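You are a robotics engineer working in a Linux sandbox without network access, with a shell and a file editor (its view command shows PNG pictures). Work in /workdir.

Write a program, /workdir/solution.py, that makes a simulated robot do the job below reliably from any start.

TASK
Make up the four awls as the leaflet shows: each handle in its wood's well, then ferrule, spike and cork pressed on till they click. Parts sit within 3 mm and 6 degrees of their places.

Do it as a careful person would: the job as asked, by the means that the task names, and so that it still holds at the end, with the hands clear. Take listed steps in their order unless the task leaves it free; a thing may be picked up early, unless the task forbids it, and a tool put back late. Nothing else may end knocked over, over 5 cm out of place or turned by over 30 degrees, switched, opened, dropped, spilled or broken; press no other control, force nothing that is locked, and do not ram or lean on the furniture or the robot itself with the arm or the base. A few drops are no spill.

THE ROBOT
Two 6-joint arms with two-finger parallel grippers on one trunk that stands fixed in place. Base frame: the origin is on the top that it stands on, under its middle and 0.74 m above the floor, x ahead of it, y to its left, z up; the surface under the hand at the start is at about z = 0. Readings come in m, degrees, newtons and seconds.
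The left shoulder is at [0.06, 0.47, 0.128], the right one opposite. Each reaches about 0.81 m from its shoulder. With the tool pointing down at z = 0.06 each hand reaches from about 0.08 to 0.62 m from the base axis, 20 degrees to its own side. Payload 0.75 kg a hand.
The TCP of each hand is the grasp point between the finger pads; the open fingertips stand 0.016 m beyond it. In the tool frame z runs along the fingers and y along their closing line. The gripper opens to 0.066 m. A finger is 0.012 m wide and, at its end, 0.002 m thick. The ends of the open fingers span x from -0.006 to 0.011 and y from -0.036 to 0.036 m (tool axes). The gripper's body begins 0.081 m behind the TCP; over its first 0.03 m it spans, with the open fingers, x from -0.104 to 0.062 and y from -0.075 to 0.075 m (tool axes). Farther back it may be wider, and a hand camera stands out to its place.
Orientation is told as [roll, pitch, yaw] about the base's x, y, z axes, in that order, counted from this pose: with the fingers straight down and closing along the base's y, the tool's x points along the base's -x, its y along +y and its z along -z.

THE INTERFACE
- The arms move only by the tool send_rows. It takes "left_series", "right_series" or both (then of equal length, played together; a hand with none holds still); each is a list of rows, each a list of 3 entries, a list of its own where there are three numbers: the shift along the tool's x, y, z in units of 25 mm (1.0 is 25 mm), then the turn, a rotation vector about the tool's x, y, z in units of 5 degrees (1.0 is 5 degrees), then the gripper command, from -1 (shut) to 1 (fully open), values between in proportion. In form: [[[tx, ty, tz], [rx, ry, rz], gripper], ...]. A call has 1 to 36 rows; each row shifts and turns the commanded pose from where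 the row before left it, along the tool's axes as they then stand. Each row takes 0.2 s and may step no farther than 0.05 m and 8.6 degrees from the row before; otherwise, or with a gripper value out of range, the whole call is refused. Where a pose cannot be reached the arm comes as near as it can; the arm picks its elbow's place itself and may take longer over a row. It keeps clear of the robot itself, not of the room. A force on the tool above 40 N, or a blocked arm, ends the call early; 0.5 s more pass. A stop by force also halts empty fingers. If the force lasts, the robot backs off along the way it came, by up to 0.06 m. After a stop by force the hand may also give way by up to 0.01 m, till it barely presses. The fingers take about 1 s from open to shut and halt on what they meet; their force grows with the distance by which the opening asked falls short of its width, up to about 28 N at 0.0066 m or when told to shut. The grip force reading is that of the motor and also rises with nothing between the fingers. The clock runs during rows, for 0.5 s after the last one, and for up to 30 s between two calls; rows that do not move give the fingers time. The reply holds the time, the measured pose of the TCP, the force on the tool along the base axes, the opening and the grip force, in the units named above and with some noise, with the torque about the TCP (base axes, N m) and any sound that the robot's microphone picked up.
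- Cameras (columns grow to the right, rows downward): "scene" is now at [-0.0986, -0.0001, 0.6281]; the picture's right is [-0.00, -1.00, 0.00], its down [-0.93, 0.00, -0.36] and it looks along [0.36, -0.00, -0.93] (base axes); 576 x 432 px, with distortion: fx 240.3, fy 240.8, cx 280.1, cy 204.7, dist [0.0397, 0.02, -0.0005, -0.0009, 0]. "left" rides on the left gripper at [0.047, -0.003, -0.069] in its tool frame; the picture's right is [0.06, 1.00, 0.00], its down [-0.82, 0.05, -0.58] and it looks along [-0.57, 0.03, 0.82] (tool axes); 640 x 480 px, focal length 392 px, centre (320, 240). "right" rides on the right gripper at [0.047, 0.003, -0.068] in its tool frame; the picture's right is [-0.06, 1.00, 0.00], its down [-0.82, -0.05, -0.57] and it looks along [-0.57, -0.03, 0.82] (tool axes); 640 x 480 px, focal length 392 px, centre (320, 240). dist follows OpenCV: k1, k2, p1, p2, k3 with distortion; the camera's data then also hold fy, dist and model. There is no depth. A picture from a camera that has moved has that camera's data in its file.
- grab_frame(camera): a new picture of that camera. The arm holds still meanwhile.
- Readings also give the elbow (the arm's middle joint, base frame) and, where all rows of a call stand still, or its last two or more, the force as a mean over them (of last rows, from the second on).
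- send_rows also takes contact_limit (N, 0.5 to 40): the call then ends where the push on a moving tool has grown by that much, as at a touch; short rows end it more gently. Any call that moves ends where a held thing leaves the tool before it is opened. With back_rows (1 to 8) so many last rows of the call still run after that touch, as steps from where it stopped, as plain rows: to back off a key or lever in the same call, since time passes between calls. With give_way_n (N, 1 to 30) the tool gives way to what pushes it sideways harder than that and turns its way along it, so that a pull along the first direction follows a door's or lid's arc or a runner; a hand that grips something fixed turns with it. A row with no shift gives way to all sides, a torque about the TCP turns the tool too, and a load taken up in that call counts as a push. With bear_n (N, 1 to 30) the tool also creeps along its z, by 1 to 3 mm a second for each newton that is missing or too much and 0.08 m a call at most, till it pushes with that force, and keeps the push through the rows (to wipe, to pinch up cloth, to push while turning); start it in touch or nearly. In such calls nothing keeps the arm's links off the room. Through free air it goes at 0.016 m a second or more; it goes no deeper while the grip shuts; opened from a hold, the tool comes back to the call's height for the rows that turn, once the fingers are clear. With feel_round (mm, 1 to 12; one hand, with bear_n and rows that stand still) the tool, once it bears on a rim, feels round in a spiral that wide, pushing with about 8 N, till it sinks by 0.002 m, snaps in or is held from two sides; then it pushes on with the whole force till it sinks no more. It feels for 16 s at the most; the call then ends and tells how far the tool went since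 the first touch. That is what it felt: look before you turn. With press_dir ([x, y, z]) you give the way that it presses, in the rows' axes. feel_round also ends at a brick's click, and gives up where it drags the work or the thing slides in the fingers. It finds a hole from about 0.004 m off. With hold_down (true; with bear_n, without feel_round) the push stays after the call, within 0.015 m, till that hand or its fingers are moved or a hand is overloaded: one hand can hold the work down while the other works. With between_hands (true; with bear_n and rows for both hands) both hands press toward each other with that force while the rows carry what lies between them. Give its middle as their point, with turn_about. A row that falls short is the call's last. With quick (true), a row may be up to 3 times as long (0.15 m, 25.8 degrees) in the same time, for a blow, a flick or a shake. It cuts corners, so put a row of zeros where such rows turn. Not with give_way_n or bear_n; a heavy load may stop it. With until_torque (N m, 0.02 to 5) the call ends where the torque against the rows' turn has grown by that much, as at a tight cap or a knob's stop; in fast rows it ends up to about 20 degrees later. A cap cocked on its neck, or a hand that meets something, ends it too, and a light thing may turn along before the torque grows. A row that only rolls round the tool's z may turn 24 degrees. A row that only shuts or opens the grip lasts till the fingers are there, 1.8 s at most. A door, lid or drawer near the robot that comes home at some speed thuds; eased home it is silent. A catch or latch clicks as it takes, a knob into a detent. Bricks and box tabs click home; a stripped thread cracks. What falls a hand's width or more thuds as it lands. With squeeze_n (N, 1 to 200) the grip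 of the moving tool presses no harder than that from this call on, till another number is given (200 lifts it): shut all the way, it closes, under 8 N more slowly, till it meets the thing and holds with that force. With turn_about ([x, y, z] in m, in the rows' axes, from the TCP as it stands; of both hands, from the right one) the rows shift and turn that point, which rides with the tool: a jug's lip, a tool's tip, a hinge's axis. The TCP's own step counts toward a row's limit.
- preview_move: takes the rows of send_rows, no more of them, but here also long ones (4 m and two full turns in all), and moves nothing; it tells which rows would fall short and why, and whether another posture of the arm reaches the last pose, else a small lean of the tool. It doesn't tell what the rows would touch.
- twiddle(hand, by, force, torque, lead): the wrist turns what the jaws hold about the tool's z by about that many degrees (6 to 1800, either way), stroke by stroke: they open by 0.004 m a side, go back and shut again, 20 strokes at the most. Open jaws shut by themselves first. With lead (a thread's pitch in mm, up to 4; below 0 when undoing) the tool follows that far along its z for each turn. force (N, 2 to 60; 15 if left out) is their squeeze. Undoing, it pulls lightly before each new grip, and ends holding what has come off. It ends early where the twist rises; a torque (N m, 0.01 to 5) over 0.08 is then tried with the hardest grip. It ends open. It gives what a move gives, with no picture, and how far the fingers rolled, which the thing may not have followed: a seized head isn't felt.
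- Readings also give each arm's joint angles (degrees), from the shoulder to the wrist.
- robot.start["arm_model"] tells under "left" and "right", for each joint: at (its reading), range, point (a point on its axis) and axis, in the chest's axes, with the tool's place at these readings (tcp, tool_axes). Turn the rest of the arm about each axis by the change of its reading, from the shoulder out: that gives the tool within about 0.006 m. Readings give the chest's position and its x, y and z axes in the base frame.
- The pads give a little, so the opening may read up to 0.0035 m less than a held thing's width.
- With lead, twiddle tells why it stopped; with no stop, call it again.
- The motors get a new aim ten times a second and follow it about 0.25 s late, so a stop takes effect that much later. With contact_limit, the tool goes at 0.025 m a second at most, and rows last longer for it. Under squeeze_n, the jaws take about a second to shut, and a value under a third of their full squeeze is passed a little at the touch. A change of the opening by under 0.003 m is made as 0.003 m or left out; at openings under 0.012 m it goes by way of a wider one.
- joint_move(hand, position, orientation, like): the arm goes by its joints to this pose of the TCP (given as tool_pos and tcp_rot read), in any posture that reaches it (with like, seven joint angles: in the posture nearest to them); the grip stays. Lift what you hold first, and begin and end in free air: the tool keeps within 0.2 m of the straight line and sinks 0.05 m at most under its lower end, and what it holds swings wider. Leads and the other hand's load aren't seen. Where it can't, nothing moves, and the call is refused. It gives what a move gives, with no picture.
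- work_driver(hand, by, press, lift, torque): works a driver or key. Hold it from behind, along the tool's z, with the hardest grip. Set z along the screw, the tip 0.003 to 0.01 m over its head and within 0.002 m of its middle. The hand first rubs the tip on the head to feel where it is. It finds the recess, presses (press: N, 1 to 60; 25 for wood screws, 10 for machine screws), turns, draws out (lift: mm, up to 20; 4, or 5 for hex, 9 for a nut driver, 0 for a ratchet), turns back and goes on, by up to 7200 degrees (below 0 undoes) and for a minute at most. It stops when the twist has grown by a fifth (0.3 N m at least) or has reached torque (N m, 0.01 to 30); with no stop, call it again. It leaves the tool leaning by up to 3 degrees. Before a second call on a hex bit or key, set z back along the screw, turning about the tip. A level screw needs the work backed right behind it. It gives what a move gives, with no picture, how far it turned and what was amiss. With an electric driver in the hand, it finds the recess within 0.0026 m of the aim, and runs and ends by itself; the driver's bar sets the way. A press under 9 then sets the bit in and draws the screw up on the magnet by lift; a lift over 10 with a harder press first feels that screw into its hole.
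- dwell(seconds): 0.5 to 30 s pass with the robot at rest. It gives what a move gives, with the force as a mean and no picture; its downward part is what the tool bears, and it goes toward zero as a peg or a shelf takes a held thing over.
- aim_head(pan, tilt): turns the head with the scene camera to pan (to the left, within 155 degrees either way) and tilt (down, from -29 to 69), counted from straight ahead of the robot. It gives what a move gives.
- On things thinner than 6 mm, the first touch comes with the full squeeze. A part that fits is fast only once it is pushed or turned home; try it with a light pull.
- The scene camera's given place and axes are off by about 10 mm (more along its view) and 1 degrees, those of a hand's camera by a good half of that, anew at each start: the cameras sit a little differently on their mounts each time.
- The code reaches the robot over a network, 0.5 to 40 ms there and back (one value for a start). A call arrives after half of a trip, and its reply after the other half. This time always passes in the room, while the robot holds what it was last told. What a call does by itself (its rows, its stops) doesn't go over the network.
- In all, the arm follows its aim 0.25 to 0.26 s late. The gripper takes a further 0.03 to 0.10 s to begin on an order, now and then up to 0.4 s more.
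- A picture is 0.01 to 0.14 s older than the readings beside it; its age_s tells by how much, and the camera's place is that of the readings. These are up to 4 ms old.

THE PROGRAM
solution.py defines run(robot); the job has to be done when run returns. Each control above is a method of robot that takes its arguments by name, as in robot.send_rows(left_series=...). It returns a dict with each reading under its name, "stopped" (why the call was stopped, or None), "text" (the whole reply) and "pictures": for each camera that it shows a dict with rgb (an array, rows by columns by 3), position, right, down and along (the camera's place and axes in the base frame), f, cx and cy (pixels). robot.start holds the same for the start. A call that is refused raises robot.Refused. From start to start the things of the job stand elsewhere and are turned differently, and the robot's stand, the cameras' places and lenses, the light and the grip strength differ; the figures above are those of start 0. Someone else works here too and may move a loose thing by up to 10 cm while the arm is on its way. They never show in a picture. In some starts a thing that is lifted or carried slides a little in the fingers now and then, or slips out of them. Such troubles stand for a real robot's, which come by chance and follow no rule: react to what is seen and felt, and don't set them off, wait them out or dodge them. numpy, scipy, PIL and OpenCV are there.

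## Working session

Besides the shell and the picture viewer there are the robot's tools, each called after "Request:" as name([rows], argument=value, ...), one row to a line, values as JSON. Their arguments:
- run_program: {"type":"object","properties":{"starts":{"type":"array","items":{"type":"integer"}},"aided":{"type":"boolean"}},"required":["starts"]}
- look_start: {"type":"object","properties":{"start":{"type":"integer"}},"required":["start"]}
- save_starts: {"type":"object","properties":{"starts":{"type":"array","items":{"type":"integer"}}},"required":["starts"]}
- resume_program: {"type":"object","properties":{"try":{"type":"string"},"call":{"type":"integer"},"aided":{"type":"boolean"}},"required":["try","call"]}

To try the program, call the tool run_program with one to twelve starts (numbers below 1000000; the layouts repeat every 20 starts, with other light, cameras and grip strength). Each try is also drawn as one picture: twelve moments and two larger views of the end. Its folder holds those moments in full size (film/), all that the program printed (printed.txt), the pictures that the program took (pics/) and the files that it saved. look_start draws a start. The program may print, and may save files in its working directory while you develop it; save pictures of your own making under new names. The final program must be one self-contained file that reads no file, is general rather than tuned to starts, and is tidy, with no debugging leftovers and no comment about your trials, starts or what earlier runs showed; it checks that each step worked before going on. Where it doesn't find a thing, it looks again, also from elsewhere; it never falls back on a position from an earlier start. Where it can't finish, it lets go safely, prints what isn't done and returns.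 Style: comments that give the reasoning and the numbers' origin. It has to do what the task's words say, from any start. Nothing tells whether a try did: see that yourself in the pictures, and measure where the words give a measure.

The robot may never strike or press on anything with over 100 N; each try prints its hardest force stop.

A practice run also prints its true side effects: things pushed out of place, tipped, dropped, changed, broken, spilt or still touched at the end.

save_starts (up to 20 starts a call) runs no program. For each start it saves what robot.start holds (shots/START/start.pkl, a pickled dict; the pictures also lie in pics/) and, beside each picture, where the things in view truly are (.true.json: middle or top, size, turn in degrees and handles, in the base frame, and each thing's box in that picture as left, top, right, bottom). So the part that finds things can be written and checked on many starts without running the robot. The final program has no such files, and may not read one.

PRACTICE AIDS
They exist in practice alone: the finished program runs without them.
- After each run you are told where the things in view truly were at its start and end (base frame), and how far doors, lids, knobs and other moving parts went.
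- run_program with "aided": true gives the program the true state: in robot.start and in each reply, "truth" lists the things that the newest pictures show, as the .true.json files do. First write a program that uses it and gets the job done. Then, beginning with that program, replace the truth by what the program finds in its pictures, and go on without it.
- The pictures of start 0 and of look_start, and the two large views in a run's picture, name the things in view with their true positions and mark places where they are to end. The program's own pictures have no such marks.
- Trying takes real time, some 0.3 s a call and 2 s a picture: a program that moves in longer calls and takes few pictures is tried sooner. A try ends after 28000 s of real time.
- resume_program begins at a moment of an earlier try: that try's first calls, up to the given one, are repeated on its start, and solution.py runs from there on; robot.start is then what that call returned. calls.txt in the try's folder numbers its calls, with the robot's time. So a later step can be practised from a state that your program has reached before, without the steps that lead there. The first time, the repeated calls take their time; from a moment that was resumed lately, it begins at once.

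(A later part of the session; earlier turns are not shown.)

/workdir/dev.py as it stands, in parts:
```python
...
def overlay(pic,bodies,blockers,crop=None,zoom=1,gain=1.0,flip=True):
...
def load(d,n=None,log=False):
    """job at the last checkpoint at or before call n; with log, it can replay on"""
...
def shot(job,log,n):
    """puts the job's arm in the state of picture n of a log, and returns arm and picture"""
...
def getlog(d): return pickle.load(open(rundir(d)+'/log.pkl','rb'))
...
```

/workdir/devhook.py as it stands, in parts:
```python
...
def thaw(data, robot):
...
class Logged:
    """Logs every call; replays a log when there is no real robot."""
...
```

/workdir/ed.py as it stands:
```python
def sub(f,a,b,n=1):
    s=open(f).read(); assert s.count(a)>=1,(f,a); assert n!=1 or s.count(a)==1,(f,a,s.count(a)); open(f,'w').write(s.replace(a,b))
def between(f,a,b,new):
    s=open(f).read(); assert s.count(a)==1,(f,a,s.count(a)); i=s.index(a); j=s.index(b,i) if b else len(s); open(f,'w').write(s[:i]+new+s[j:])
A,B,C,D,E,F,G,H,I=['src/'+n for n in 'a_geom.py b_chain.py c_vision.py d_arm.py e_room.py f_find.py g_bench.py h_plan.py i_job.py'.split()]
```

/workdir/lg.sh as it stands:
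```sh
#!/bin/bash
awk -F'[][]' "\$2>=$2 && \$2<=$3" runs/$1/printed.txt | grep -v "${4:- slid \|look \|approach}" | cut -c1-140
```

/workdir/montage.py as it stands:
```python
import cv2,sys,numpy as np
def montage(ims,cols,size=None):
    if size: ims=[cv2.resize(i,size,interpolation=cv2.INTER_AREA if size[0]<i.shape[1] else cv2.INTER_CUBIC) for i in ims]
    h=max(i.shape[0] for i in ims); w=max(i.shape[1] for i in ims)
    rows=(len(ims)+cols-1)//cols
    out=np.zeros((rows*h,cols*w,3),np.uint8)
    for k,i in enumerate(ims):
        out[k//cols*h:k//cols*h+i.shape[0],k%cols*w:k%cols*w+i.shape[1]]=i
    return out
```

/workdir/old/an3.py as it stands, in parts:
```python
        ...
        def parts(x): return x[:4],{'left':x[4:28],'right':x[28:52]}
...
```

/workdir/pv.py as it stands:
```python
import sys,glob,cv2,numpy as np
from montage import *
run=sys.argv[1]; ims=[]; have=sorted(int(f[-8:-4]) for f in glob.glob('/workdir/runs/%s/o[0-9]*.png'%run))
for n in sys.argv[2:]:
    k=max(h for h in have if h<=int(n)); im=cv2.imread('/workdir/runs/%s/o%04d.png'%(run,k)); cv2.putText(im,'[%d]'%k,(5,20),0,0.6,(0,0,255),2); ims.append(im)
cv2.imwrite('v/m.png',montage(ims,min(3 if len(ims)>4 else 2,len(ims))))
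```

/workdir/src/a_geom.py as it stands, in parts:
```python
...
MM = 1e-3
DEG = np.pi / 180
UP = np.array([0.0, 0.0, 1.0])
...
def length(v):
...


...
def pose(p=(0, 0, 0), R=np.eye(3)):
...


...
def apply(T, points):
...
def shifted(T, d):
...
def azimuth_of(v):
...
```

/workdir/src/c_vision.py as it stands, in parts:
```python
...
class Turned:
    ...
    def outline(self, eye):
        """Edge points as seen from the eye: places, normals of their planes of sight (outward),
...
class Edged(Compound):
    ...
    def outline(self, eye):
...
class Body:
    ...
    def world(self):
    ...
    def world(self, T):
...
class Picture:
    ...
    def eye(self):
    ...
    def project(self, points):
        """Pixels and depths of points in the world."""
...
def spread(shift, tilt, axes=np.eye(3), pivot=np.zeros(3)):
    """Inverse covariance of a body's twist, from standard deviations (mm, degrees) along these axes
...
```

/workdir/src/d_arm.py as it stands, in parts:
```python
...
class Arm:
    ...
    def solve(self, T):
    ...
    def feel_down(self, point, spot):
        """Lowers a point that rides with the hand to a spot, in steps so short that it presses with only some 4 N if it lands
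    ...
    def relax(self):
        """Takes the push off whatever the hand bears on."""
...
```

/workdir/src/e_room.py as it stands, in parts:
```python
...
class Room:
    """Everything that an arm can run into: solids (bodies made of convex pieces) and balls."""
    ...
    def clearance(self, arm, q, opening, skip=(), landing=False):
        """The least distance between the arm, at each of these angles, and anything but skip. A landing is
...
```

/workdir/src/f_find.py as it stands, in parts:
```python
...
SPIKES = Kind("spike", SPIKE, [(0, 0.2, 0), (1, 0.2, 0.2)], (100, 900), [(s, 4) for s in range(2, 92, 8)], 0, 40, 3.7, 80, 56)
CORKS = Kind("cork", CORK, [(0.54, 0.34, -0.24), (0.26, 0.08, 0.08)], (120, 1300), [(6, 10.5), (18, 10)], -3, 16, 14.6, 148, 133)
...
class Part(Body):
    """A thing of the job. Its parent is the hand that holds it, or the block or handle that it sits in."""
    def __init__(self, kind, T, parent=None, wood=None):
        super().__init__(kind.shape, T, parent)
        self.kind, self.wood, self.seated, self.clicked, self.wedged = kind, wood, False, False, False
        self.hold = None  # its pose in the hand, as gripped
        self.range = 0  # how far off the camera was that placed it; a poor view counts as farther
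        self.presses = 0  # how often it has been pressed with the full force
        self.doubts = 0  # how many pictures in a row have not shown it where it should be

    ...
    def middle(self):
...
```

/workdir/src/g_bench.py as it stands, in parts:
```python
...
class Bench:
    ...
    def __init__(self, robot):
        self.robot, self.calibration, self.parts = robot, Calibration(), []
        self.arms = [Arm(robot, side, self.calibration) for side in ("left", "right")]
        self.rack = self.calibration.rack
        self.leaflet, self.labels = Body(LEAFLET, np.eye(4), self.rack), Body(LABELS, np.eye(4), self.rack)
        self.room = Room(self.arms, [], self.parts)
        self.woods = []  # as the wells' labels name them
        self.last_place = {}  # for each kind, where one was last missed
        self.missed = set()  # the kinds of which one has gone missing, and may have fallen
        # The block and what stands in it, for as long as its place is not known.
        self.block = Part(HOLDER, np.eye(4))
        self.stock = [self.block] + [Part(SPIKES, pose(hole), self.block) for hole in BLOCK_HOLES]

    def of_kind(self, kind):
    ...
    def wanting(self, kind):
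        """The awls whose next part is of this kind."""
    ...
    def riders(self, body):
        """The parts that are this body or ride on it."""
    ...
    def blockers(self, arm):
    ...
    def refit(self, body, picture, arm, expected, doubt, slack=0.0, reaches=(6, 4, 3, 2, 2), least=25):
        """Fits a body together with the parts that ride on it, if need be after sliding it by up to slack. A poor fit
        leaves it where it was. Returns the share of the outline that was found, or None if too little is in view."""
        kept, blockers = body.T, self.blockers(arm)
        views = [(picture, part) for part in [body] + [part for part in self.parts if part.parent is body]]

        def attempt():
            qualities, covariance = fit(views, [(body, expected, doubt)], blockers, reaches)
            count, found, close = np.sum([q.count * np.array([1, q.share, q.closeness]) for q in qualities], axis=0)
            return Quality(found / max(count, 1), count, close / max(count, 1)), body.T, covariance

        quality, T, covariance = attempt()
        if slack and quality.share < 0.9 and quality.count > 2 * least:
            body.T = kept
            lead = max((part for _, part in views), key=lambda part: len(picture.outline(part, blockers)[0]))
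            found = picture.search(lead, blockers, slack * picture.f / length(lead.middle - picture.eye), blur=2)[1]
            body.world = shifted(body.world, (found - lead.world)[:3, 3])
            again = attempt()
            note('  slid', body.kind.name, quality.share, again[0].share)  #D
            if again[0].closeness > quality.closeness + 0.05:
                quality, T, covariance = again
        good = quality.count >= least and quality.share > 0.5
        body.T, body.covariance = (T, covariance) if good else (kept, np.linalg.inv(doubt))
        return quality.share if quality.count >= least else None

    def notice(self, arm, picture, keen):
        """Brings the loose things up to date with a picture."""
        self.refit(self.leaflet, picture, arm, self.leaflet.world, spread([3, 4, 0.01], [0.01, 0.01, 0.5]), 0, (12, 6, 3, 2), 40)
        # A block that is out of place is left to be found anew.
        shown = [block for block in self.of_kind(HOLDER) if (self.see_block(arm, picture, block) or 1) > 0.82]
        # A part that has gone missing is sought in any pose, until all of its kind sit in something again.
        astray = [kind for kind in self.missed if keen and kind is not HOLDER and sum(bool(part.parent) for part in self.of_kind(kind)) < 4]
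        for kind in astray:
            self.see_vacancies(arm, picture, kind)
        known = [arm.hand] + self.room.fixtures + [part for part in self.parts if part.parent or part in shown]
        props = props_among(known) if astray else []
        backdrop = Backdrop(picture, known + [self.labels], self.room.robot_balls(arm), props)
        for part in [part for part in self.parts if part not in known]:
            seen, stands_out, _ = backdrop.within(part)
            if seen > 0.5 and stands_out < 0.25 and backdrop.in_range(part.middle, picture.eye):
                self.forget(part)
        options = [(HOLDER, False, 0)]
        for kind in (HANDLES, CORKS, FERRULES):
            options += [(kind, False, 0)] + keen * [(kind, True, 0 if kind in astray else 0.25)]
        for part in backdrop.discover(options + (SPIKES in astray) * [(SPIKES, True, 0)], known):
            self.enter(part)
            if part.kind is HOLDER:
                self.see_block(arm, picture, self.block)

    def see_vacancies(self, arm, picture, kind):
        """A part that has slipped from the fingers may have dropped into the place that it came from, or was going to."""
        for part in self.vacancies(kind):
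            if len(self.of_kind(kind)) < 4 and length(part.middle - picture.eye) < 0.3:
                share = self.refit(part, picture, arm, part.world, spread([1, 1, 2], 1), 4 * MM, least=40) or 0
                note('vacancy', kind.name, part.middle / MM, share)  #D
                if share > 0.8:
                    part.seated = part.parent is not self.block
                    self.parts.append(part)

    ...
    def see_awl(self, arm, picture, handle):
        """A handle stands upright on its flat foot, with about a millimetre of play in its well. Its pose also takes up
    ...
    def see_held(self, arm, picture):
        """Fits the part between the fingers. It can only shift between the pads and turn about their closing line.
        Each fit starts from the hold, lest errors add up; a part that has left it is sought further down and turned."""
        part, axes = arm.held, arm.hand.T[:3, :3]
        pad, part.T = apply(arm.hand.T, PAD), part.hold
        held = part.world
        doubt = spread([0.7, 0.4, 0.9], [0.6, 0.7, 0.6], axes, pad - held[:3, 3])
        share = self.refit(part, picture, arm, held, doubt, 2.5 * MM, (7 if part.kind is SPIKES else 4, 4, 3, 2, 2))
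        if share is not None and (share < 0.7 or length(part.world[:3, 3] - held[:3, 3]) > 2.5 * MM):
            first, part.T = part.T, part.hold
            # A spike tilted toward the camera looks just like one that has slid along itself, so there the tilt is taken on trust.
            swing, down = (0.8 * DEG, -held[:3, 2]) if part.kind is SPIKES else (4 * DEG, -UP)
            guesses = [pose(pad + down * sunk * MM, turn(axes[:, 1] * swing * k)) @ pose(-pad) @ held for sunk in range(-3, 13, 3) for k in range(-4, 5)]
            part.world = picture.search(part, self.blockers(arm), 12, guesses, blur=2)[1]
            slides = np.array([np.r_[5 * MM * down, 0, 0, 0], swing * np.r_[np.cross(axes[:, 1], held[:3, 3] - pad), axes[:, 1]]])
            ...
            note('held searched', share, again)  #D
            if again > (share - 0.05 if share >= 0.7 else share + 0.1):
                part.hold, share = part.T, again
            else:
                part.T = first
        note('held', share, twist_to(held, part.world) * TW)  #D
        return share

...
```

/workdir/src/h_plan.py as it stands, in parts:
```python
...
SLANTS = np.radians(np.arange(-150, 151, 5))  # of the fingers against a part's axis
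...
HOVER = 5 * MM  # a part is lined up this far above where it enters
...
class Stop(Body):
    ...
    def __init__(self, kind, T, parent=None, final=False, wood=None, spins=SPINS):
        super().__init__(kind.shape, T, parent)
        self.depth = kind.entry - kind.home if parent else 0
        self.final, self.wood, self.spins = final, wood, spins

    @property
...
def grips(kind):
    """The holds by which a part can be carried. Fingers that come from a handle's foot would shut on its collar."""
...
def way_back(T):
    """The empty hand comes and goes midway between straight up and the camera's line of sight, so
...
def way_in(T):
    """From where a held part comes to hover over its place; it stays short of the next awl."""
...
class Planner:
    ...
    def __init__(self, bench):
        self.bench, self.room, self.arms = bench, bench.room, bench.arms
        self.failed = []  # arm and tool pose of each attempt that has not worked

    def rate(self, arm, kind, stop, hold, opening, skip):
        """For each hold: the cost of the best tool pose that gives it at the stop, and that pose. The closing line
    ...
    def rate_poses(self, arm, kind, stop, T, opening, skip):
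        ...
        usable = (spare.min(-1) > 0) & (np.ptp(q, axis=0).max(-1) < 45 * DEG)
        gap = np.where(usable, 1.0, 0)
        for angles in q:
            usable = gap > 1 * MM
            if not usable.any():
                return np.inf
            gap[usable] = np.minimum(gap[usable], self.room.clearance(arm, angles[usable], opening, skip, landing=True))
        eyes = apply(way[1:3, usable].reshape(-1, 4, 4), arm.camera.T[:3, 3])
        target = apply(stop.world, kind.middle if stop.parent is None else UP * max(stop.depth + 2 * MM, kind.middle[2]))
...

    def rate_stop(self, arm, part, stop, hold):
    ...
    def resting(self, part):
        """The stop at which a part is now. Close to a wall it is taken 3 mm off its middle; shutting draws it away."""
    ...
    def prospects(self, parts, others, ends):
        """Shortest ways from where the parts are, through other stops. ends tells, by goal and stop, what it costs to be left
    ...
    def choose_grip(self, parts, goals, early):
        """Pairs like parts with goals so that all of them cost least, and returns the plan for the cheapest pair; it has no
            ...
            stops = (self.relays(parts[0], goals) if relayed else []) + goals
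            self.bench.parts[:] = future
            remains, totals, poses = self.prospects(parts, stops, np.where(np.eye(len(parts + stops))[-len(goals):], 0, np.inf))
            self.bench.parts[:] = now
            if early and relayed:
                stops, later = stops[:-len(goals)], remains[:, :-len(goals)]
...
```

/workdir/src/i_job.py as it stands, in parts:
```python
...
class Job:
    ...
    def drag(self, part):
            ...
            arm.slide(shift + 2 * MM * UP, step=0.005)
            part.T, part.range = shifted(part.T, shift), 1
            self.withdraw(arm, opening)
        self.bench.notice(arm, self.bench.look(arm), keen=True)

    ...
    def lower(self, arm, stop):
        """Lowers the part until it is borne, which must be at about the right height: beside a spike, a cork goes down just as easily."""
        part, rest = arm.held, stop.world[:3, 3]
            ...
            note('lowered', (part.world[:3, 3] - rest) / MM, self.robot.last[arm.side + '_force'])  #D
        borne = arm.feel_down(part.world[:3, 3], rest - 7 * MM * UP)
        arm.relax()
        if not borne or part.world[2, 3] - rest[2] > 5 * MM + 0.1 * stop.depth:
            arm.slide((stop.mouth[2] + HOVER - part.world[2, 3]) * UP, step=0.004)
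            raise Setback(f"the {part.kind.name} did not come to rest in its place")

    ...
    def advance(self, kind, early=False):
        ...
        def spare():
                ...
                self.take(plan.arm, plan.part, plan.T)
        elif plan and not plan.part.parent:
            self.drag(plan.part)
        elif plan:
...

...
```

View /workdir/v/m.png

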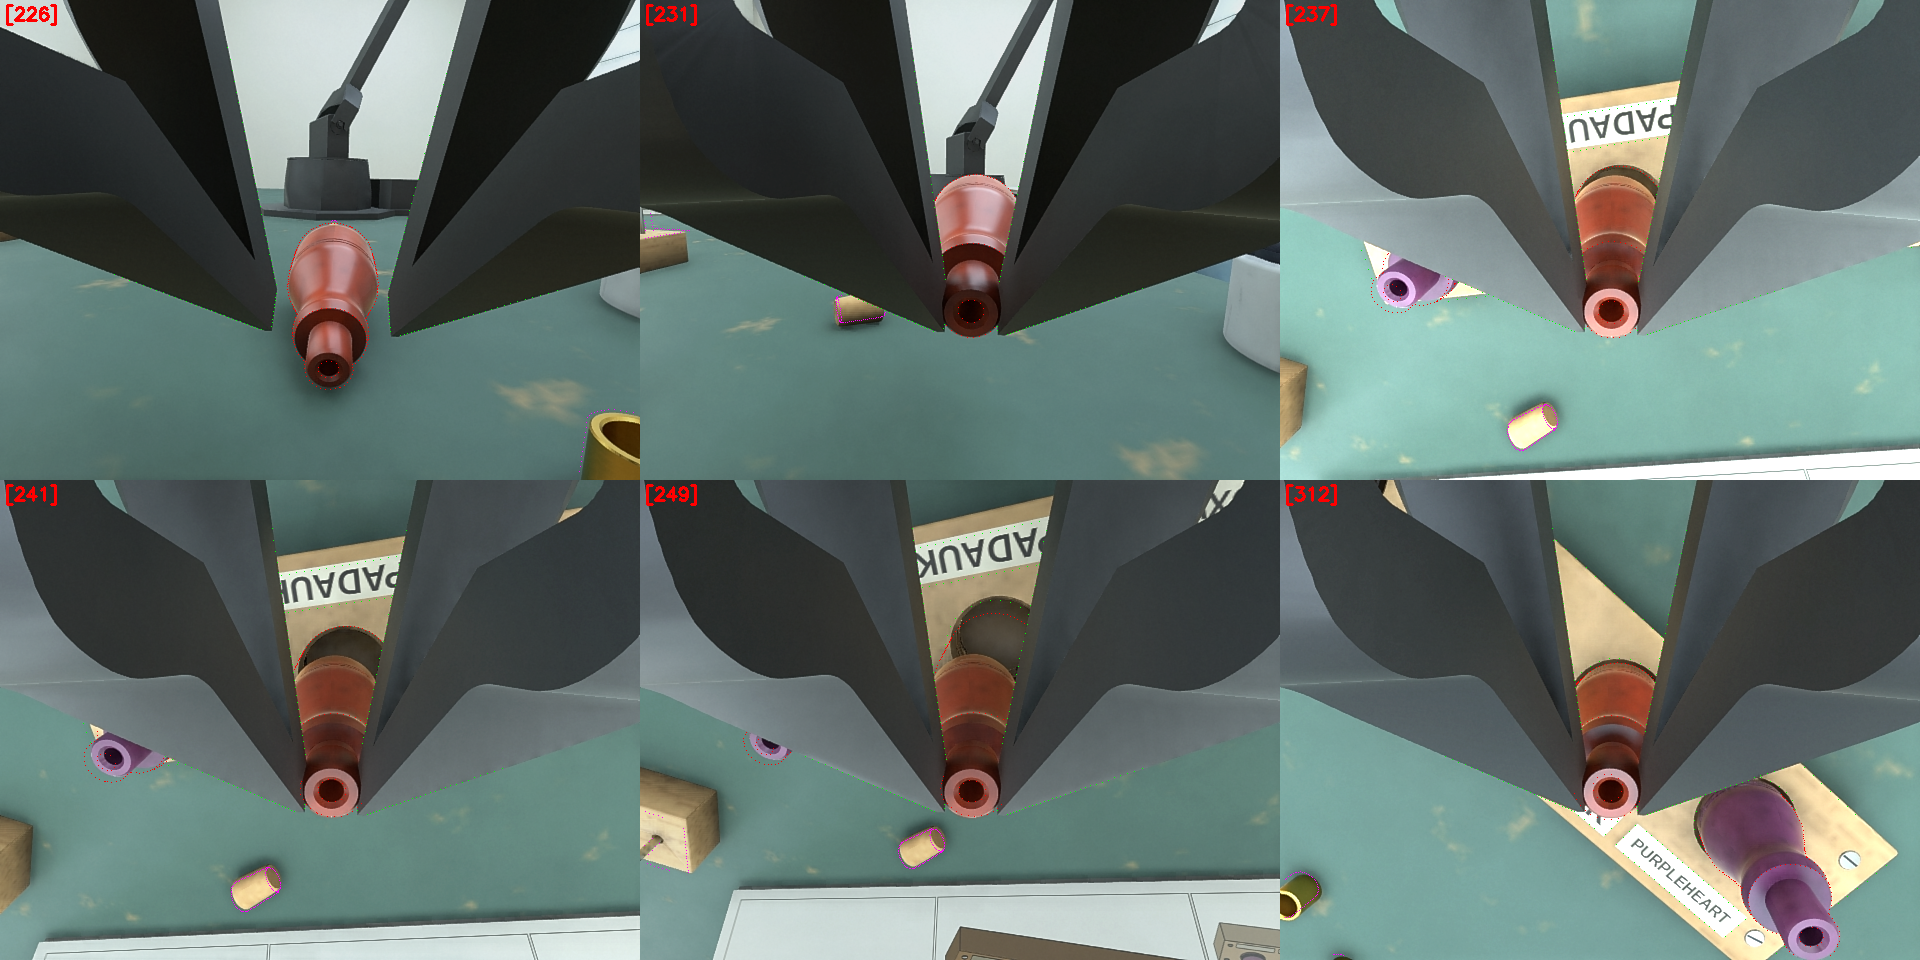

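```bash
cd /workdir && ./lg.sh 041_start49 326 345 'slid \|look' | cut -c1-120 | head -24; cat > /tmp/a.py <<'E'
from dev import *
run='041_start49'; log=getlog(run)
job=load(run,231); b=job.bench; arm=b.arms[0]; part=arm.held; print(job.robot.n, part.kind.name)
part.hold=part.T
ims=[]
for n in (235,237,239,241,245,249,259,273,293,303,312,326):
    arm,pic=shot(job,log,n)
    t=[t for t in log[n][2]['truth'] if 'padauk' in t['name']][0]
    b.see_held(arm,pic)
    print('   ',n,'model-truth',(apply(part.world,UP*0.04)-t['centre'])/MM,'tilt %.1f'%(90-part.slope/DEG),t['tilt'])
    ims.append(overlay(pic,[part],b.blockers(arm),(pic.project(part.middle)[0],110),2))
cv2.imwrite('v/m.png',montage(ims,4))
E
./py /tmp/a.py
```

```text
[326] held 0.77 [-1.4  2.1 -0.1  1.6  1.0  0.0]
[327] felt [ 0.9 -0.4 15.2] [3.3, -4.0, 2.9]
[328] felt [ 0.6 -0.5 15.3] [-0.6, 1.3, -0.7]
[330] SETBACK the handle did not come to rest in its place
[334] stop False [212.5  37.5   0.0] [0.0 0.0 1.0] 35.84 q [-50.8  28.3 101.2 -65.7  51.1 -67.3]
[337] held searched 0.72 0.52
[337] held 0.72 [-2.5  0.6 -0.5  0.4  1.7  0.1]
[339] held searched 0.53 0.62
[339] held 0.53 [-0.3 -1.0 -0.7 -0.6  0.0  0.0]
[340] felt [ 0.9 -1.0 14.9] [-0.7, 0.5, 1.8]
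[341] felt [ 1.0 -1.5 14.8] [0.1, -0.4, 1.1]
[343] SETBACK the handle did not come to rest in its place
231 handle
[231] held 0.92 [-0.19  0.56 -0.02  0.39  0.11 -0.00]
    235 model-truth [-2.96 -1.43 -0.55] tilt 0.8 0
[231] held 0.98 [ 0.38 -0.32  0.04 -0.27 -0.37  0.00]
    237 model-truth [-2.03 -1.07 -0.95] tilt 0.6 0
[231] held 0.98 [ 0.36 -0.37 -0.01 -0.30 -0.31 -0.00]
    239 model-truth [-2.70 -0.84 -0.85] tilt 2.9 3
[231] held 0.98 [ 0.37 -0.41  0.01 -0.33 -0.32 -0.01]
    241 model-truth [-2.75 -0.91 -1.12] tilt 3.8 4
[231] held 1.00 [-0.15 -1.14  0.15 -0.86  0.05 -0.07]
    245 model-truth [-2.35 -1.04 -0.77] tilt 5.0 5
[231] held 1.00 [-0.37 -0.96  0.28 -0.75  0.17 -0.14]
    249 model-truth [-3.11 -0.28 -0.93] tilt 11.7 12
[231] held 1.00 [-0.65 -0.82  0.31 -0.63  0.44 -0.15]
    259 model-truth [-3.07 -1.08 -1.42] tilt 11.2 11
[231] held 1.00 [ 0.93 -0.77  0.35 -0.59 -0.68  0.06]
    273 model-truth [-2.63 -1.66 -1.70] tilt 8.2 8
[231]   slid handle 0.56 0.42
[231] held searched 0.56 0.85
[231] held 0.85 [ 4.34  3.38  1.19  2.50 -3.43  0.55]
    293 model-truth [-2.28 -2.19  0.42] tilt 9.6 9
[231]   slid handle 0.82 0.82
[231] held 0.82 [0.10 1.32 0.94 0.74 0.28 0.04]
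    303 model-truth [-2.28 -3.53  0.65] tilt 4.2 7
[231] held 1.00 [ 1.58  0.50  0.08  0.28 -1.09 -0.05]
    312 model-truth [-2.13 -2.63  0.21] tilt 3.3 4
[231]   slid handle 0.75 0.75
[231] held 0.75 [ 1.11  0.43  0.15  0.31 -0.72 -0.00]
    326 model-truth [-2.11 -0.34 -1.10] tilt 2.7 3
```

```bash
cd /workdir && cat > /tmp/e.py <<'E'
from ed import *
sub(G, '''            if again > (share - 0.05 if share >= 0.7 else share + 0.1):
                part.hold, share = part.T, again
            else:
                part.T = first
''', '''            share, part.T = (again, part.T) if again > (share - 0.05 if share >= 0.7 else share + 0.1) else (share, first)
            if share > 0.8:
                part.hold = part.T
''')
sub(I, '''        """Lowers the part until it is borne, which must be at about the right height: beside a spike, a cork goes down just as easily."""''',
 '''        """Lowers the part until it is borne. In a hole that must be at about the right height: beside a spike, a cork goes down just as easily."""''')
sub(I, '''        borne = arm.feel_down(part.world[:3, 3], rest - 7 * MM * UP)
        arm.relax()
        if not borne or part.world[2, 3] - rest[2] > 5 * MM + 0.1 * stop.depth:
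''', '''        borne = arm.feel_down(part.world[:3, 3], rest - (7 if stop.parent else 12) * MM * UP)
        arm.relax()
        if stop.parent and not (borne and part.world[2, 3] - rest[2] < 5 * MM + 0.1 * stop.depth):
''')
E
./py /tmp/e.py; grep -n "new cork\|forget cork\|plan cork\|costs" runs/041_start44/printed.txt | cut -d: -f2- | awk -F'[][]' '$2<60 || $2>420' | cut -c1-150 | head -50
```

```text
[456] costs [7.3 7.4 7.4 6.3 6.7 7.3 7.3 5.2 3.8 4.4 5.2 2.8 8.6 8.6 8.5 9.4] 224
[456] plan cork [345.0 -42.9   8.1] left 7.37 -85 to [264.8 186.3]
[471] forget cork [339.9 -37.2  30.6]
[479] new cork None [352.9 -27.3   8.1] -3.00 [  1.0   1.0   0.9 134.0   0.8]
[479] costs [7.1 7.7 7.7 6.0 3.8 4.4 4.7 2.8 5.8 5.8 5.7 6.1 8.1 8.7 8.6 7.1] 224
[479] plan cork [352.9 -27.3   8.1] right 8.64 95 to [264.8 186.3]
[502] costs [7.2 7.8 7.8 6.1 3.8 4.4 4.7 2.8 5.8 5.8 5.7 6.1 3.6 3.7 3.6 2.1] 224
[502] costs [1.7 4.0 4.0 3.1] 1
[549] costs [1.5 3.0 1.3] 1
[598] costs [0.5 0.2] 1
[619] costs [1.2 5.2] 1
[661] costs [5.2] 1
[712] costs [ 6.8  6.8  6.9  6.6  3.9  4.1  4.9  3.8 99.0 99.0 99.0 99.0  3.1  3.1  3.1  3.1] 228
[712] plan cork [ 299.9 -275.0    8.1] right 3.07 55 to [264.7 122.3]
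[779] costs [ 9.6  7.5  6.6  5.4  4.7  3.8 99.0 99.0 99.0] 227
[779] plan cork [  40.5 -212.0    8.1] right 3.83 -45 to [264.0  -5.4]
[859] costs [ 8.7  7.5 99.0 99.0] 226
[859] plan cork [ 281.4 -124.2    8.1] right 7.49 60 to [264.4 186.7]
[902] costs [ 5.0  4.5 99.0 99.0] 226
[902] plan cork [ 325.0 -200.0    8.1] right 4.53 55 to [264.6 186.5]
[946] costs [ 0.6  1.0 99.0 99.0] 226
[946] plan cork [350.0   0.0  12.0] left 0.61 5 to [264.9 122.2]
[994] costs [99.0] 225
[994] plan cork [379.1 120.5   8.1] left inf -150 to [264.8 186.6]
[996] costs [99.0] 225
[996] plan cork [379.1 120.5   8.1] left inf -150 to [264.8 186.6]
[998] costs [99.0] 225
[998] plan cork [379.1 120.5   8.1] left inf -150 to [264.8 186.6]
[1000] costs [99.0] 225
[1000] plan cork [379.1 120.5   8.1] left inf -150 to [264.8 186.6]
[1002] costs [99.0] 225
[1002] plan cork [379.1 120.5   8.1] left inf -150 to [264.8 186.6]
[1004] costs [99.0] 225
[1004] plan cork [379.1 120.5   8.1] left inf -150 to [264.8 186.6]
[1006] costs [99.0] 225
[1006] plan cork [379.1 120.5   8.1] left inf -150 to [264.8 186.6]
[1008] costs [99.0] 225
[1008] plan cork [379.1 120.5   8.1] left inf -150 to [264.8 186.6]
[1021] costs [99.0] 225
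[1021] plan cork [379.2 120.3   8.1] left inf -150 to [264.8 186.6]
[1023] costs [99.0] 225
[1023] plan cork [379.2 120.3   8.1] left inf -150 to [264.8 186.6]
[1025] costs [99.0] 225
[1025] plan cork [379.2 120.3   8.1] left inf -150 to [264.8 186.6]
[1027] costs [99.0] 225
[1027] plan cork [379.2 120.3   8.1] left inf -150 to [264.8 186.6]
[1029] costs [99.0] 225
[1029] plan cork [379.2 120.3   8.1] left inf -150 to [264.8 186.6]
[1031] costs [99.0] 225
[1031] plan cork [379.2 120.3   8.1] left inf -150 to [264.8 186.6]
```

```bash
cd /workdir && cat > /tmp/a.py <<'E'
from dev import *
run='041_start44'
for n in (502,994):
    job=load(run,n); b=job.bench; pl=job.planner
    c=min(b.of_kind(CORKS),key=lambda p:length(p.middle-[.379,.12,0]))
    print(job.robot.n,c.middle/MM,c.T[:3,2],'leaflet',b.leaflet.world[:3,3]/MM,'rack',b.rack.T[:3,3]/MM)
    if n==502:
        goals=job.goals(CORKS,[c],True)
        b.parts[:]=[p for p in b.parts if p.kind is not SPIKES]+[Part(kind, pose(UP * kind.home), goal.parent) for goal in goals for kind in (SPIKES, CORKS)]
    for arm in b.arms:
        cost,T=pl.rate_stop(arm,c,pl.resting(c),grips(CORKS))
        for k in np.argsort(cost)[:3]:
            if cost[k]<np.inf:
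                way=np.stack([T[k]] + [shifted(T[k], d) for d in (0.03 * way_back(T[k]), 0.09 * way_back(T[k]), HOVER*UP, HOVER*UP + way_in(T[k]))])
                print(arm.side,SLANTS[k]/DEG,cost[k],b.room.clearance(arm,arm.solve(way),CORKS.opening,[c],True)/MM, arm.spare(arm.solve(way)).min(0)/DEG)
E
./py /tmp/a.py; ./lg.sh 041_start44 712 735 'slid \|look\|trim\|vacancy\|costs\|approach' | cut -c1-130
```

```text
502 [379.24 120.27   8.12] [-0.27  0.96 -0.05] leaflet [420.58 104.91   0.07] rack [264.62  90.16  32.23]
left 65.0 3.319811827278681 [1.16 3.65 4.12 1.35 3.65] [ 35.24  39.34  47.67 130.73   6.87  35.57]
left -59.99999999999999 3.7618479012290127 [1.35 1.51 3.65 1.35 3.65] [ 36.44  39.87  40.70 118.47   3.25  89.22]
994 [379.13 120.54   8.12] [-0.28  0.96 -0.05] leaflet [415.19 104.46   0.07] rack [264.62  90.16  32.23]
[712] base 0.86 part 0.92 [-0.1 -0.0 56.0] [0.0 0.0]
[712] see spike 0.92
[712] plan cork [ 299.9 -275.0    8.1] right 3.07 55 to [264.7 122.3]
[716] see cork 1.00
[718] see cork 0.84
[720] grip cork 14.60
[723] held 0.86 [-0.2 -0.0 -2.1  0.2 -0.7 -0.2]
[723] stop True [264.7 122.3 143.0] [0.0 0.0 1.0] 2.52 q [ 56.0  43.0  59.1  59.8  52.4 -80.2]
[726] base None [  0.0  32.0 -22.2] [0.0 0.0]
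[726] held 0.92 [-0.7  2.1 -0.2  1.1  0.5  0.0]
[728] wedged? 0.23 0 [  0.0  32.0 -22.2] [0.0 0.0]
[728] SETBACK an awl did not stand upright
[732] stop True [264.8  57.3 143.1] [ 0.0 -0.0  1.0] 6.00 q [ 54.3  28.4  82.7  65.0  41.1 -84.2]
[735] base None [  0.0 -32.0 -22.2] [0.0 0.0]
[735] held 0.86 [-0.3  2.2 -0.2  1.0  0.1  0.0]
```

```bash
cd /workdir && cat > /tmp/a.py <<'E'
from dev import *
for s in (44,40,42,45,46,48,50):
    ck=pickle.load(open('runs/041_start%d/checks.pkl'%s,'rb'))
    class Start: start={}
    out=[]
    for k in sorted(ck):
        r=Logged(Start,n=k); j=thaw(ck[k],r); T=j.bench.leaflet.T
        v='%.1f/%.1f'%(T[0,3]/MM,azimuth_of(T[:3,0])/DEG)
        if not out or out[-1][1]!=v: out.append((k,v))
    print(s,' '.join('%d:%s'%o for o in out))
E
./py /tmp/a.py; grep -h "wedged?" runs/041_start4[45]/printed.txt | awk '$3<0.4' | cut -c1-100; ./py pv.py 041_start44 726 728 874 996
```

```text
44 74:150.0/1.0 289:150.5/1.0 360:150.1/1.0 408:150.5/0.9 456:150.4/0.9 490:155.9/0.9 549:150.5/1.0 598:150.4/0.9 616:153.1/0.9 629:154.9/1.0 661:150.3/1.0 761:150.2/0.9 859:150.4/0.9 902:150.3/1.0 994:150.6/1.0 1021:150.5/1.0
40 71:144.4/-4.3 102:144.0/-4.4 248:145.1/-4.4 361:144.4/-4.4 455:145.1/-4.4 488:143.4/-4.3 531:144.3/-4.4 576:145.2/-4.4 643:145.5/-4.4 693:145.7/-4.4 762:144.6/-4.3 896:144.2/-4.3
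42 82:144.1/0.7 114:143.6/0.8 248:143.1/0.8 332:142.8/0.8 381:143.1/0.7 428:142.7/0.8 446:143.7/0.6 462:143.4/0.7 475:144.1/0.7 551:143.2/0.7 638:143.0/0.7 1047:143.3/0.6 1062:143.4/0.6
45 86:161.7/-1.1 202:161.1/-1.4 251:166.6/-1.1 287:164.9/-1.2 339:164.9/-1.1 387:165.3/-1.2 489:155.0/-1.0 525:164.7/-1.2 568:164.4/-1.0 610:164.6/-1.1 700:165.2/-1.2 748:165.0/-1.2 791:164.8/-1.2 946:164.6/-1.2
46 109:143.2/-1.9 144:143.9/-1.9 275:141.0/-1.9 313:141.6/-2.0 412:141.4/-2.0 497:142.3/-1.9 701:141.7/-1.9 787:142.9/-1.9 831:142.9/-2.0 865:142.1/-1.9 903:142.3/-1.9 950:143.0/-2.0 1021:143.5/-2.0 1056:144.7/-2.0 1111:141.8/-1.9
48 83:156.2/-1.4 140:155.9/-1.4 259:155.8/-1.2 431:156.6/-1.1 464:156.7/-1.3 507:156.2/-1.3 550:155.8/-1.3 562:156.8/-1.3 593:155.7/-1.3 624:156.0/-1.3 656:155.3/-1.3 764:157.0/-1.2 885:156.1/-1.3
50 75:162.7/-0.0 292:161.7/-0.2 325:159.3/0.0 411:161.5/-0.1 459:161.2/-0.1 526:161.4/-0.1 537:153.2/-0.1 571:161.3/-0.1 618:161.4/-0.1 652:164.0/-0.3 689:161.4/-0.1 852:161.6/-0.1 1006:161.5/-0.1
[728] wedged? 0.23 0 [  0.0  32.0 -22.2] [0.0 0.0]
[874] wedged? 0.17 0 [  0.0  96.0 -22.2] [0.0 0.0]
[918] wedged? 0.17 0 [  0.0  96.0 -22.2] [0.0 0.0]
[764] wedged? 0.29 0 [  0.0 -96.0 -22.2] [0.0 0.0]
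```

View /workdir/v/m.png

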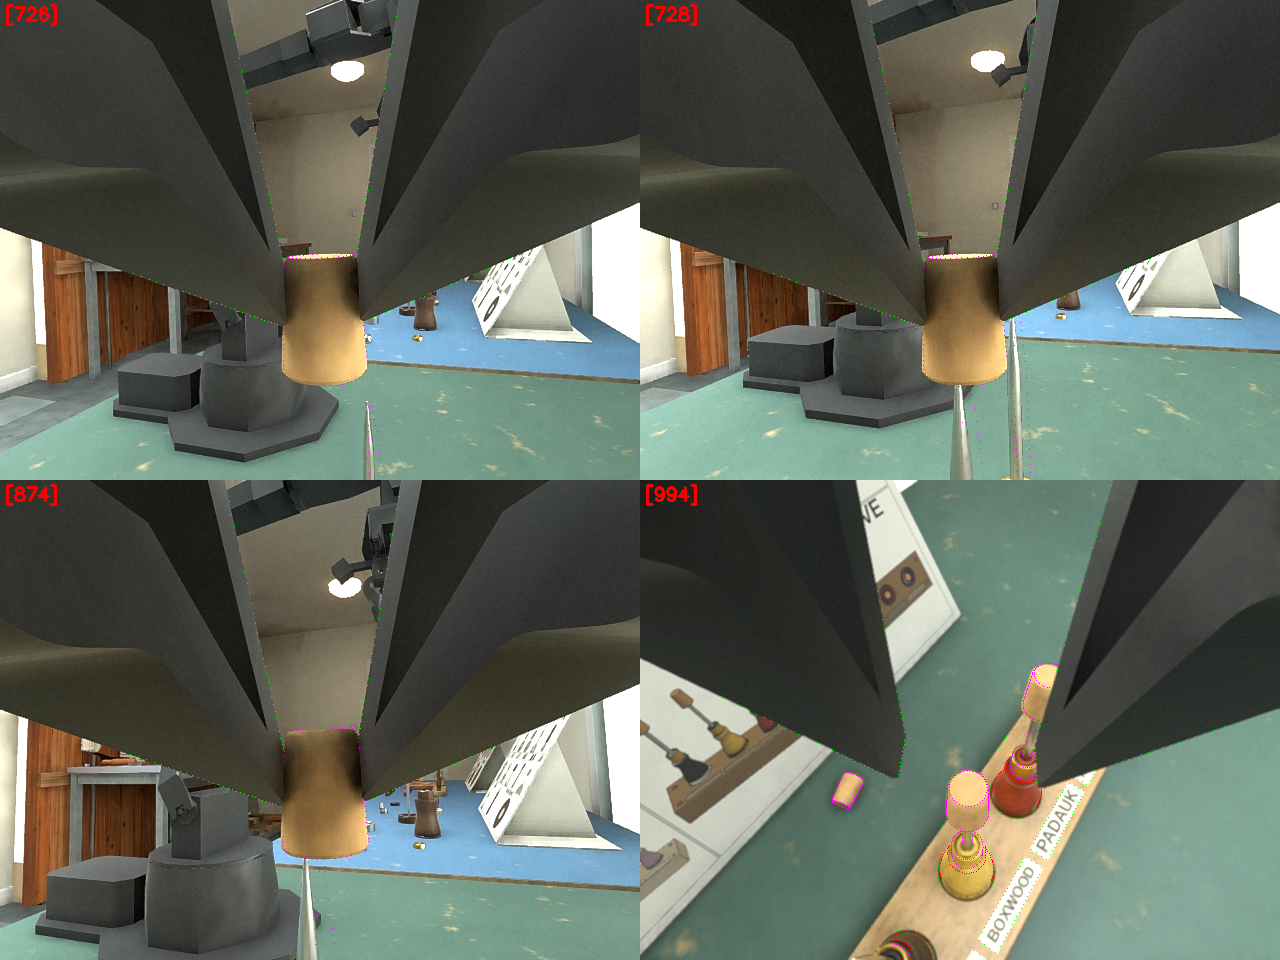

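```bash
cd /workdir && cat > /tmp/a.py <<'E'
from dev import *
import dev
ims=[]
for run,ns in (('041_start44',(726,728,872,874,916,918)),('041_start45',(762,764))):
    log=getlog(run)
    for n in ns:
        job=load(run,n); b=job.bench
        arm,pic=shot(job,log,n)
        held=arm.held
        hs=[h for h in b.wanting(CORKS)]
        h=min(hs,key=lambda h:length((h.middle-arm.hand.T[:3,3])[:2]))
        cnt=sum(len(pic.outline(p,b.blockers(arm))[0]) for p in b.riders(h))
        try: s=b.see_awl(arm,pic,h)
        except Setback as e: s=str(e)
        print(run,n,arm.corrected,cnt,s,h.T[:3,3]/MM,h.T[:2,2]/DEG)
        ims.append(overlay(pic,b.riders(h),b.blockers(arm),(np.array([320,90]),90),2))
cv2.imwrite('v/m.png',montage(ims,4))
E
./py /tmp/a.py
```

```text
041_start44 726 False 0 None [  0.00 -32.00 -22.20] [0.00 0.00]
[723] wedged? 0.31 0 [  0.00  32.00 -22.20] [0.00 0.00]
041_start44 728 False 14 0.3076923076923077 [  0.00  32.00 -22.20] [0.00 0.00]
041_start44 872 False 0 None [  0.00  32.00 -22.20] [0.00 0.00]
[869] wedged? 0.31 0 [  0.00  96.00 -22.20] [0.00 0.00]
041_start44 874 False 13 0.3076923076923077 [  0.00  96.00 -22.20] [0.00 0.00]
041_start44 916 False 0 None [  0.00  32.00 -22.20] [0.00 0.00]
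[913] wedged? 0.29 0 [  0.00  96.00 -22.20] [0.00 0.00]
041_start44 918 False 14 an awl did not stand upright [  0.00  96.00 -22.20] [0.00 0.00]
041_start45 762 False 0 None [  0.00 -96.00 -22.20] [0.00 0.00]
[759] wedged? 0.29 0 [  0.00 -96.00 -22.20] [0.00 0.00]
041_start45 764 False 15 an awl did not stand upright [  0.00 -96.00 -22.20] [0.00 0.00]
```

```bash
cd /workdir && cat > /tmp/e.py <<'E'
from ed import *
sub(G, "if slack and quality.share < 0.9 and quality.count > 2 * least:", "if slack and quality.share < 0.9 and quality.count >= (least if quality.share < 0.5 else 2 * least):")
E
./py /tmp/e.py; sed -i 's/(726,728,872,874,916,918)/(728,874,918)/; s/(762,764)/(764,)/; s/np.array(\[320,90\]),90),2)/np.array([320,100]),100),3)/' /tmp/a.py; ./py /tmp/a.py
```

```text
[723]   slid handle 0.31 0.86
041_start44 728 False 14 0.8571428571428571 [ -1.54  30.66 -23.18] [-0.11 -0.15]
[869]   slid handle 0.31 0.92
041_start44 874 False 13 0.9166666666666666 [ -2.54  94.47 -22.93] [-0.24 -0.17]
[913]   slid handle 0.29 0.93
041_start44 918 False 14 0.9333333333333333 [ -1.75  96.47 -22.48] [-0.22  0.07]
[759]   slid handle 0.29 0.79
041_start45 764 False 15 0.7857142857142857 [ -1.74 -96.34 -23.06] [ 0.01 -0.07]
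```

View /workdir/v/m.png

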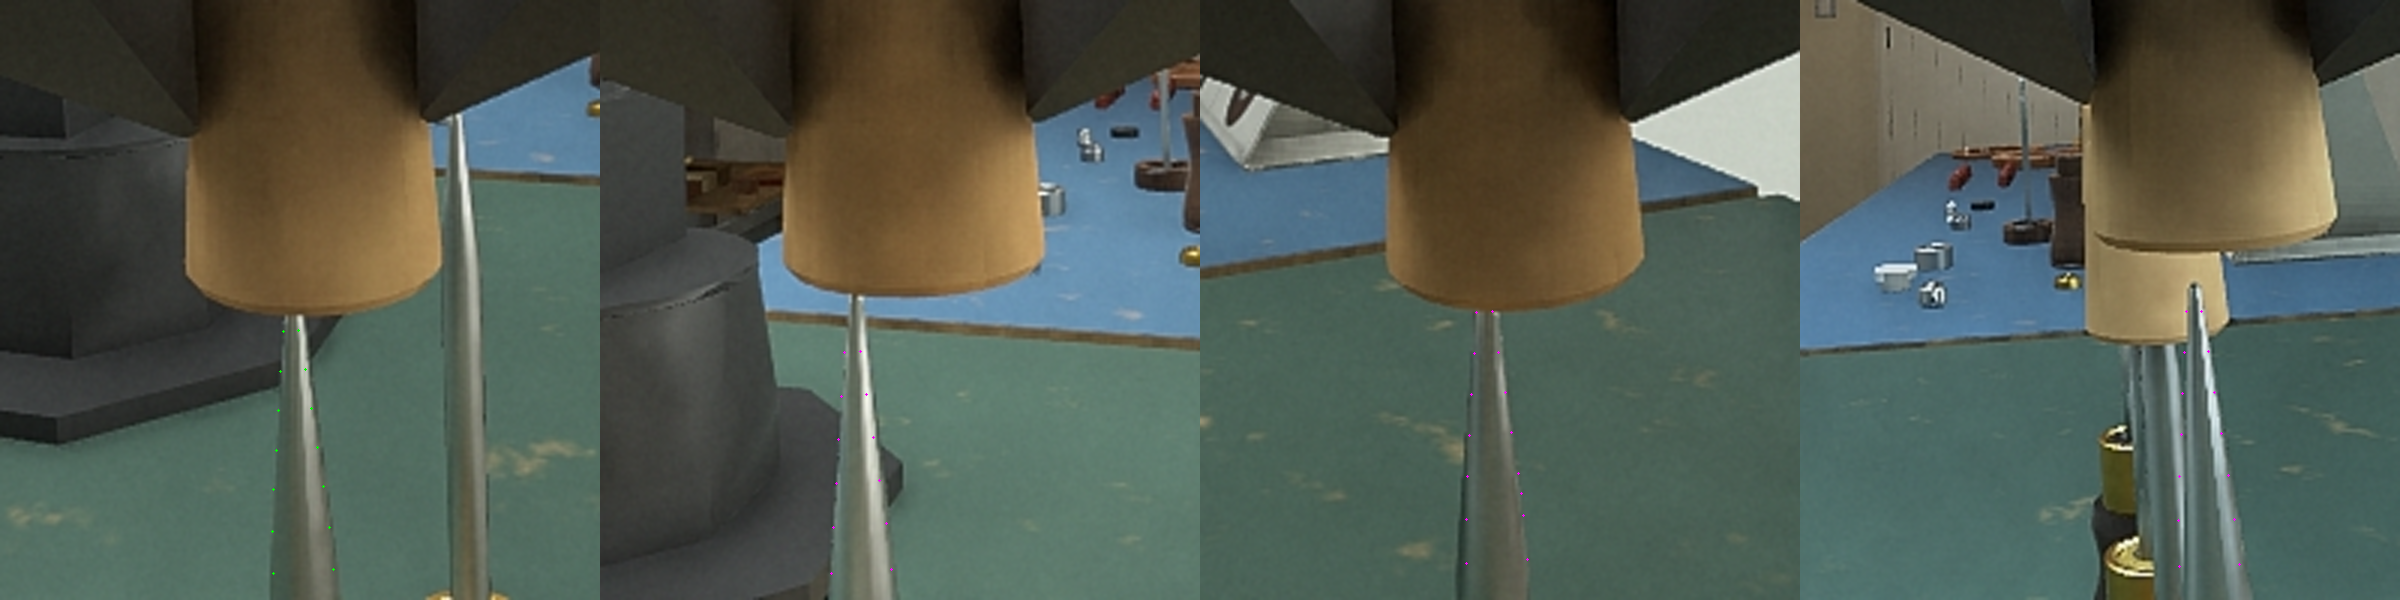

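```bash
cd /workdir && cat > /tmp/e.py <<'E'
from ed import *
sub(G, '''        self.refit(self.leaflet, picture, arm, self.leaflet.world, spread([3, 4, 0.01], [0.01, 0.01, 0.5]), 0, (12, 6, 3, 2), 40)
''', '''        self.see_leaflet(arm, picture)
''')
sub(G, '''    def see_vacancies(self''', '''    def see_leaflet(self, arm, picture):
        """A printed line can pass for its edge, so the middle one of the latest fits counts."""
        if (self.refit(self.leaflet, picture, arm, self.leaflet.world, spread([3, 4, 0.01], [0.01, 0.01, 0.5]), 0, (12, 6, 3, 2), 40) or 0) > 0.5:
            self.leaflet_fits = self.leaflet_fits[-8:] + [self.leaflet.T]
            self.leaflet.T = sorted(self.leaflet_fits, key=lambda T: T[0, 3])[(len(self.leaflet_fits) - 1) // 2]

    def see_vacancies(self''')
sub(G, '''        self.room = Room(self.arms, [], self.parts)
''', '''        self.room, self.leaflet_fits = Room(self.arms, [], self.parts), []
''')
sub(H, '''        self.final, self.wood, self.spins = final, wood, spins
''', '''        self.final, self.wood, self.spins = final, wood, spins
''')
sub(H, '''        self.failed = []  # arm and tool pose of each attempt that has not worked
''', '''        self.failed = []  # arm and tool pose of each attempt that has not worked
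        self.margin = 0  # more room that is wanted at a place on the table, when planning far ahead
''')
sub(H, '''        gap = np.where(usable, 1.0, 0)
        for angles in q:
            usable = gap > 1 * MM
            if not usable.any():
                return np.inf
            gap[usable] = np.minimum(gap[usable], self.room.clearance(arm, angles[usable], opening, skip, landing=True))
''', '''        gap, margin = np.where(usable, 1.0, 0), 0 if stop.parent else self.margin
        for angles in q:
            usable = gap > 1 * MM
            if not usable.any():
                return np.inf
            gap[usable] = np.minimum(gap[usable], self.room.clearance(arm, angles[usable], opening, skip, landing=True) - margin)
''')
sub(H, '''            self.bench.parts[:] = future
            remains, totals, poses = self.prospects(parts, stops, np.where(np.eye(len(parts + stops))[-len(goals):], 0, np.inf))
            self.bench.parts[:] = now
''', '''            self.bench.parts[:], self.margin = future, early * 5 * MM
            try:
                remains, totals, poses = self.prospects(parts, stops, np.where(np.eye(len(parts + stops))[-len(goals):], 0, np.inf))
            finally:
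                self.bench.parts[:], self.margin = now, 0
''')
sub(F, '''        self.presses = 0  # how often it has been pressed with the full force
''', '''        self.presses = self.drags = 0  # how often it has been pressed with the full force, and drawn along the table
''')
sub(I, '''        elif plan and not plan.part.parent:
''', '''        elif plan and not plan.part.parent and plan.part.drags < 4:
''')
sub(I, '''            part.T, part.range = shifted(part.T, shift), 1
''', '''            part.T, part.range, part.drags = shifted(part.T, shift), 1, part.drags + 1
''')
E
./py /tmp/e.py; echo "Bench.leaflet_fits=[]; Planner.margin=0; Part.drags=0" >> dev.py; cat > /tmp/a.py <<'E'
from dev import *
for run,n in (('041_start44',502),('041_start48',464),('041_start42',475),('041_start46',620),('041_start50',411)):
    job=load(run,n); b=job.bench; pl=job.planner
    cs=b.of_kind(CORKS); print(run,job.robot.n,[c.middle[:2]/MM for c in cs])
    p=pl.choose_grip(cs,job.goals(CORKS,cs,True),True)
E
./py /tmp/a.py | cut -c1-170; ./lg.sh 041_start42 630 700 'slid \|look\|vacancy\|costs' | cut -c1-130 | head -50
```

```text
041_start44 502 [array([ 278.60, -123.25]), array([  40.52, -212.02]), array([379.24, 120.27]), array([ 300.00, -275.00])]
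[502] costs [8.96 9.33 9.16 7.21 4.39 5.00 5.51 3.13 9.62 9.63 9.56 9.87 3.79 3.96 3.79 2.32] 224
[502] plan cork [ 278.60 -123.25    8.12] right 7.21 -95 to [264.73  -6.12]
041_start48 464 [array([316.12, -94.08]), array([175.00, 162.50]), array([ 188.02, -363.75]), array([415.95,  12.67])]
[464] costs [8.04 6.14 7.88 7.82 2.55 3.91 2.38 2.76 3.88 2.30 3.97 3.74 9.71 8.17 9.54 9.86] 224
[464] plan cork [415.95  12.67   8.12] left 9.71 -105 to [315.94 122.26]
041_start42 475 [array([ 215.74, -409.98]), array([ 298.95, -166.81]), array([ 234.95, -191.31]), array([322.51,  56.33])]
[475] costs [11.05 11.04 10.14 11.57  8.06  8.06  8.02  9.65  7.87  7.87  7.83  9.46  5.36  5.48  5.71  4.92] 224
[475] plan cork [ 215.74 -409.98    8.12] right 10.14 -120 to [ 215.43 -106.01]
041_start46 601 [array([170.26, -89.83]), array([ 136.70, -134.45]), array([ 344.87, -173.48]), array([306.32,  34.24])]
[601] costs [ 8.00  9.23  9.58  7.03  8.26  8.61  7.71  8.93  9.28 99.00 99.00 99.00] 224
041_start50 411 [array([418.54, -99.96]), array([259.02, -36.06]), array([ 340.21, -333.99]), array([185.03,  37.28])]
[411] costs [7.73 6.36 7.57 9.66 8.38 9.26 7.15 5.94 7.09 8.30 6.97 7.08] 224
[630] grip spike 1.60
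[631] press 3 [ 0.1  0.3 -0.6] [0.9, 2.0, 10.7] 0.00 False
[632] press 6 [ 0.1 -0.3 -0.7] [-0.3, 0.2, 11.1] 0.00 False
[633] press 9 [-0.0 -0.3 -1.0] [-1.6, 0.5, 13.0] 0.00 False
[634] !! None snap
[634] press 12 [-0.4 -0.7 -2.1] [-0.7, -0.7, 14.6] 0.00 True
[638] base 0.94 part 0.98 [ 0.1 -0.0 56.0] [-0.1 -0.1]
[638] see spike 0.98
[638] plan spike [ 370.3 -338.3    2.5] right 7.28 85 to [ 215.3 -106.1]
[641] see spike 0.89
[641] approach spike True [ 0.6  0.2  0.0 -0.0  0.0 -0.1]
[643] see spike 0.87
[643] approach spike False [-0.4  0.4  0.0 -0.0  0.0  0.3]
[644] trim [0.9 0.8 0.1]
[645] trim [-0.2 -0.1 -0.6]
[646] grip spike 0.00
[648] SETBACK the fingers missed the spike
[651] plan spike [ 370.4 -337.8    2.5] right 7.95 -80 to [ 215.3 -106.1]
[655] see spike 1.15
[655] approach spike True [-2.2  0.1 -0.0 -0.0 -0.0 -0.1]
[657] see spike 0.76
[657] approach spike False [-0.7  0.7  0.0  0.0 -0.0 -0.1]
[658] trim [ 0.3  0.0 -0.4]
[659] grip spike 0.00
[661] SETBACK the fingers missed the spike
[664] plan spike [ 367.5 -336.9    2.5] right 9.31 -80 to [ 215.3 -106.1]
[667] see spike 0.88
[667] approach spike True [-0.7 -0.1 -0.0  0.0 -0.0  0.2]
[669] see spike 0.59
[669] approach spike False [ 0.1  0.3  0.0  0.0  0.0 -1.2]
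[670] trim [-0.4 -0.4 -0.2]
[671] grip spike 0.00
[673] SETBACK the fingers missed the spike
[676] plan spike [ 367.1 -336.8    2.5] right 9.91 85 to [ 215.3 -106.1]
[680] see spike 0.96
[680] approach spike True [ 2.0 -0.6 -0.0 -0.0  0.0  1.2]
[682] see spike 0.91
[682] approach spike False [ 0.5  0.1  0.0 -0.0  0.0 -0.2]
[683] trim [ 0.5 -0.3  0.3]
[684] grip spike 0.00
[686] SETBACK the fingers missed the spike
[689] plan spike [ 369.5 -337.3    2.5] right 11.21 -105 to [ 215.3 -106.1]
[693] see spike 1.07
[693] approach spike True [ 1.6 -1.3 -0.0 -0.0 -0.0 -0.2]
[695] see spike 0.91
[695] approach spike False [-1.1  0.7  0.0  0.0 -0.0 -0.2]
[696] trim [ 0.6  0.2 -0.6]
[697] grip spike 0.00
[699] SETBACK the fingers missed the spike
```

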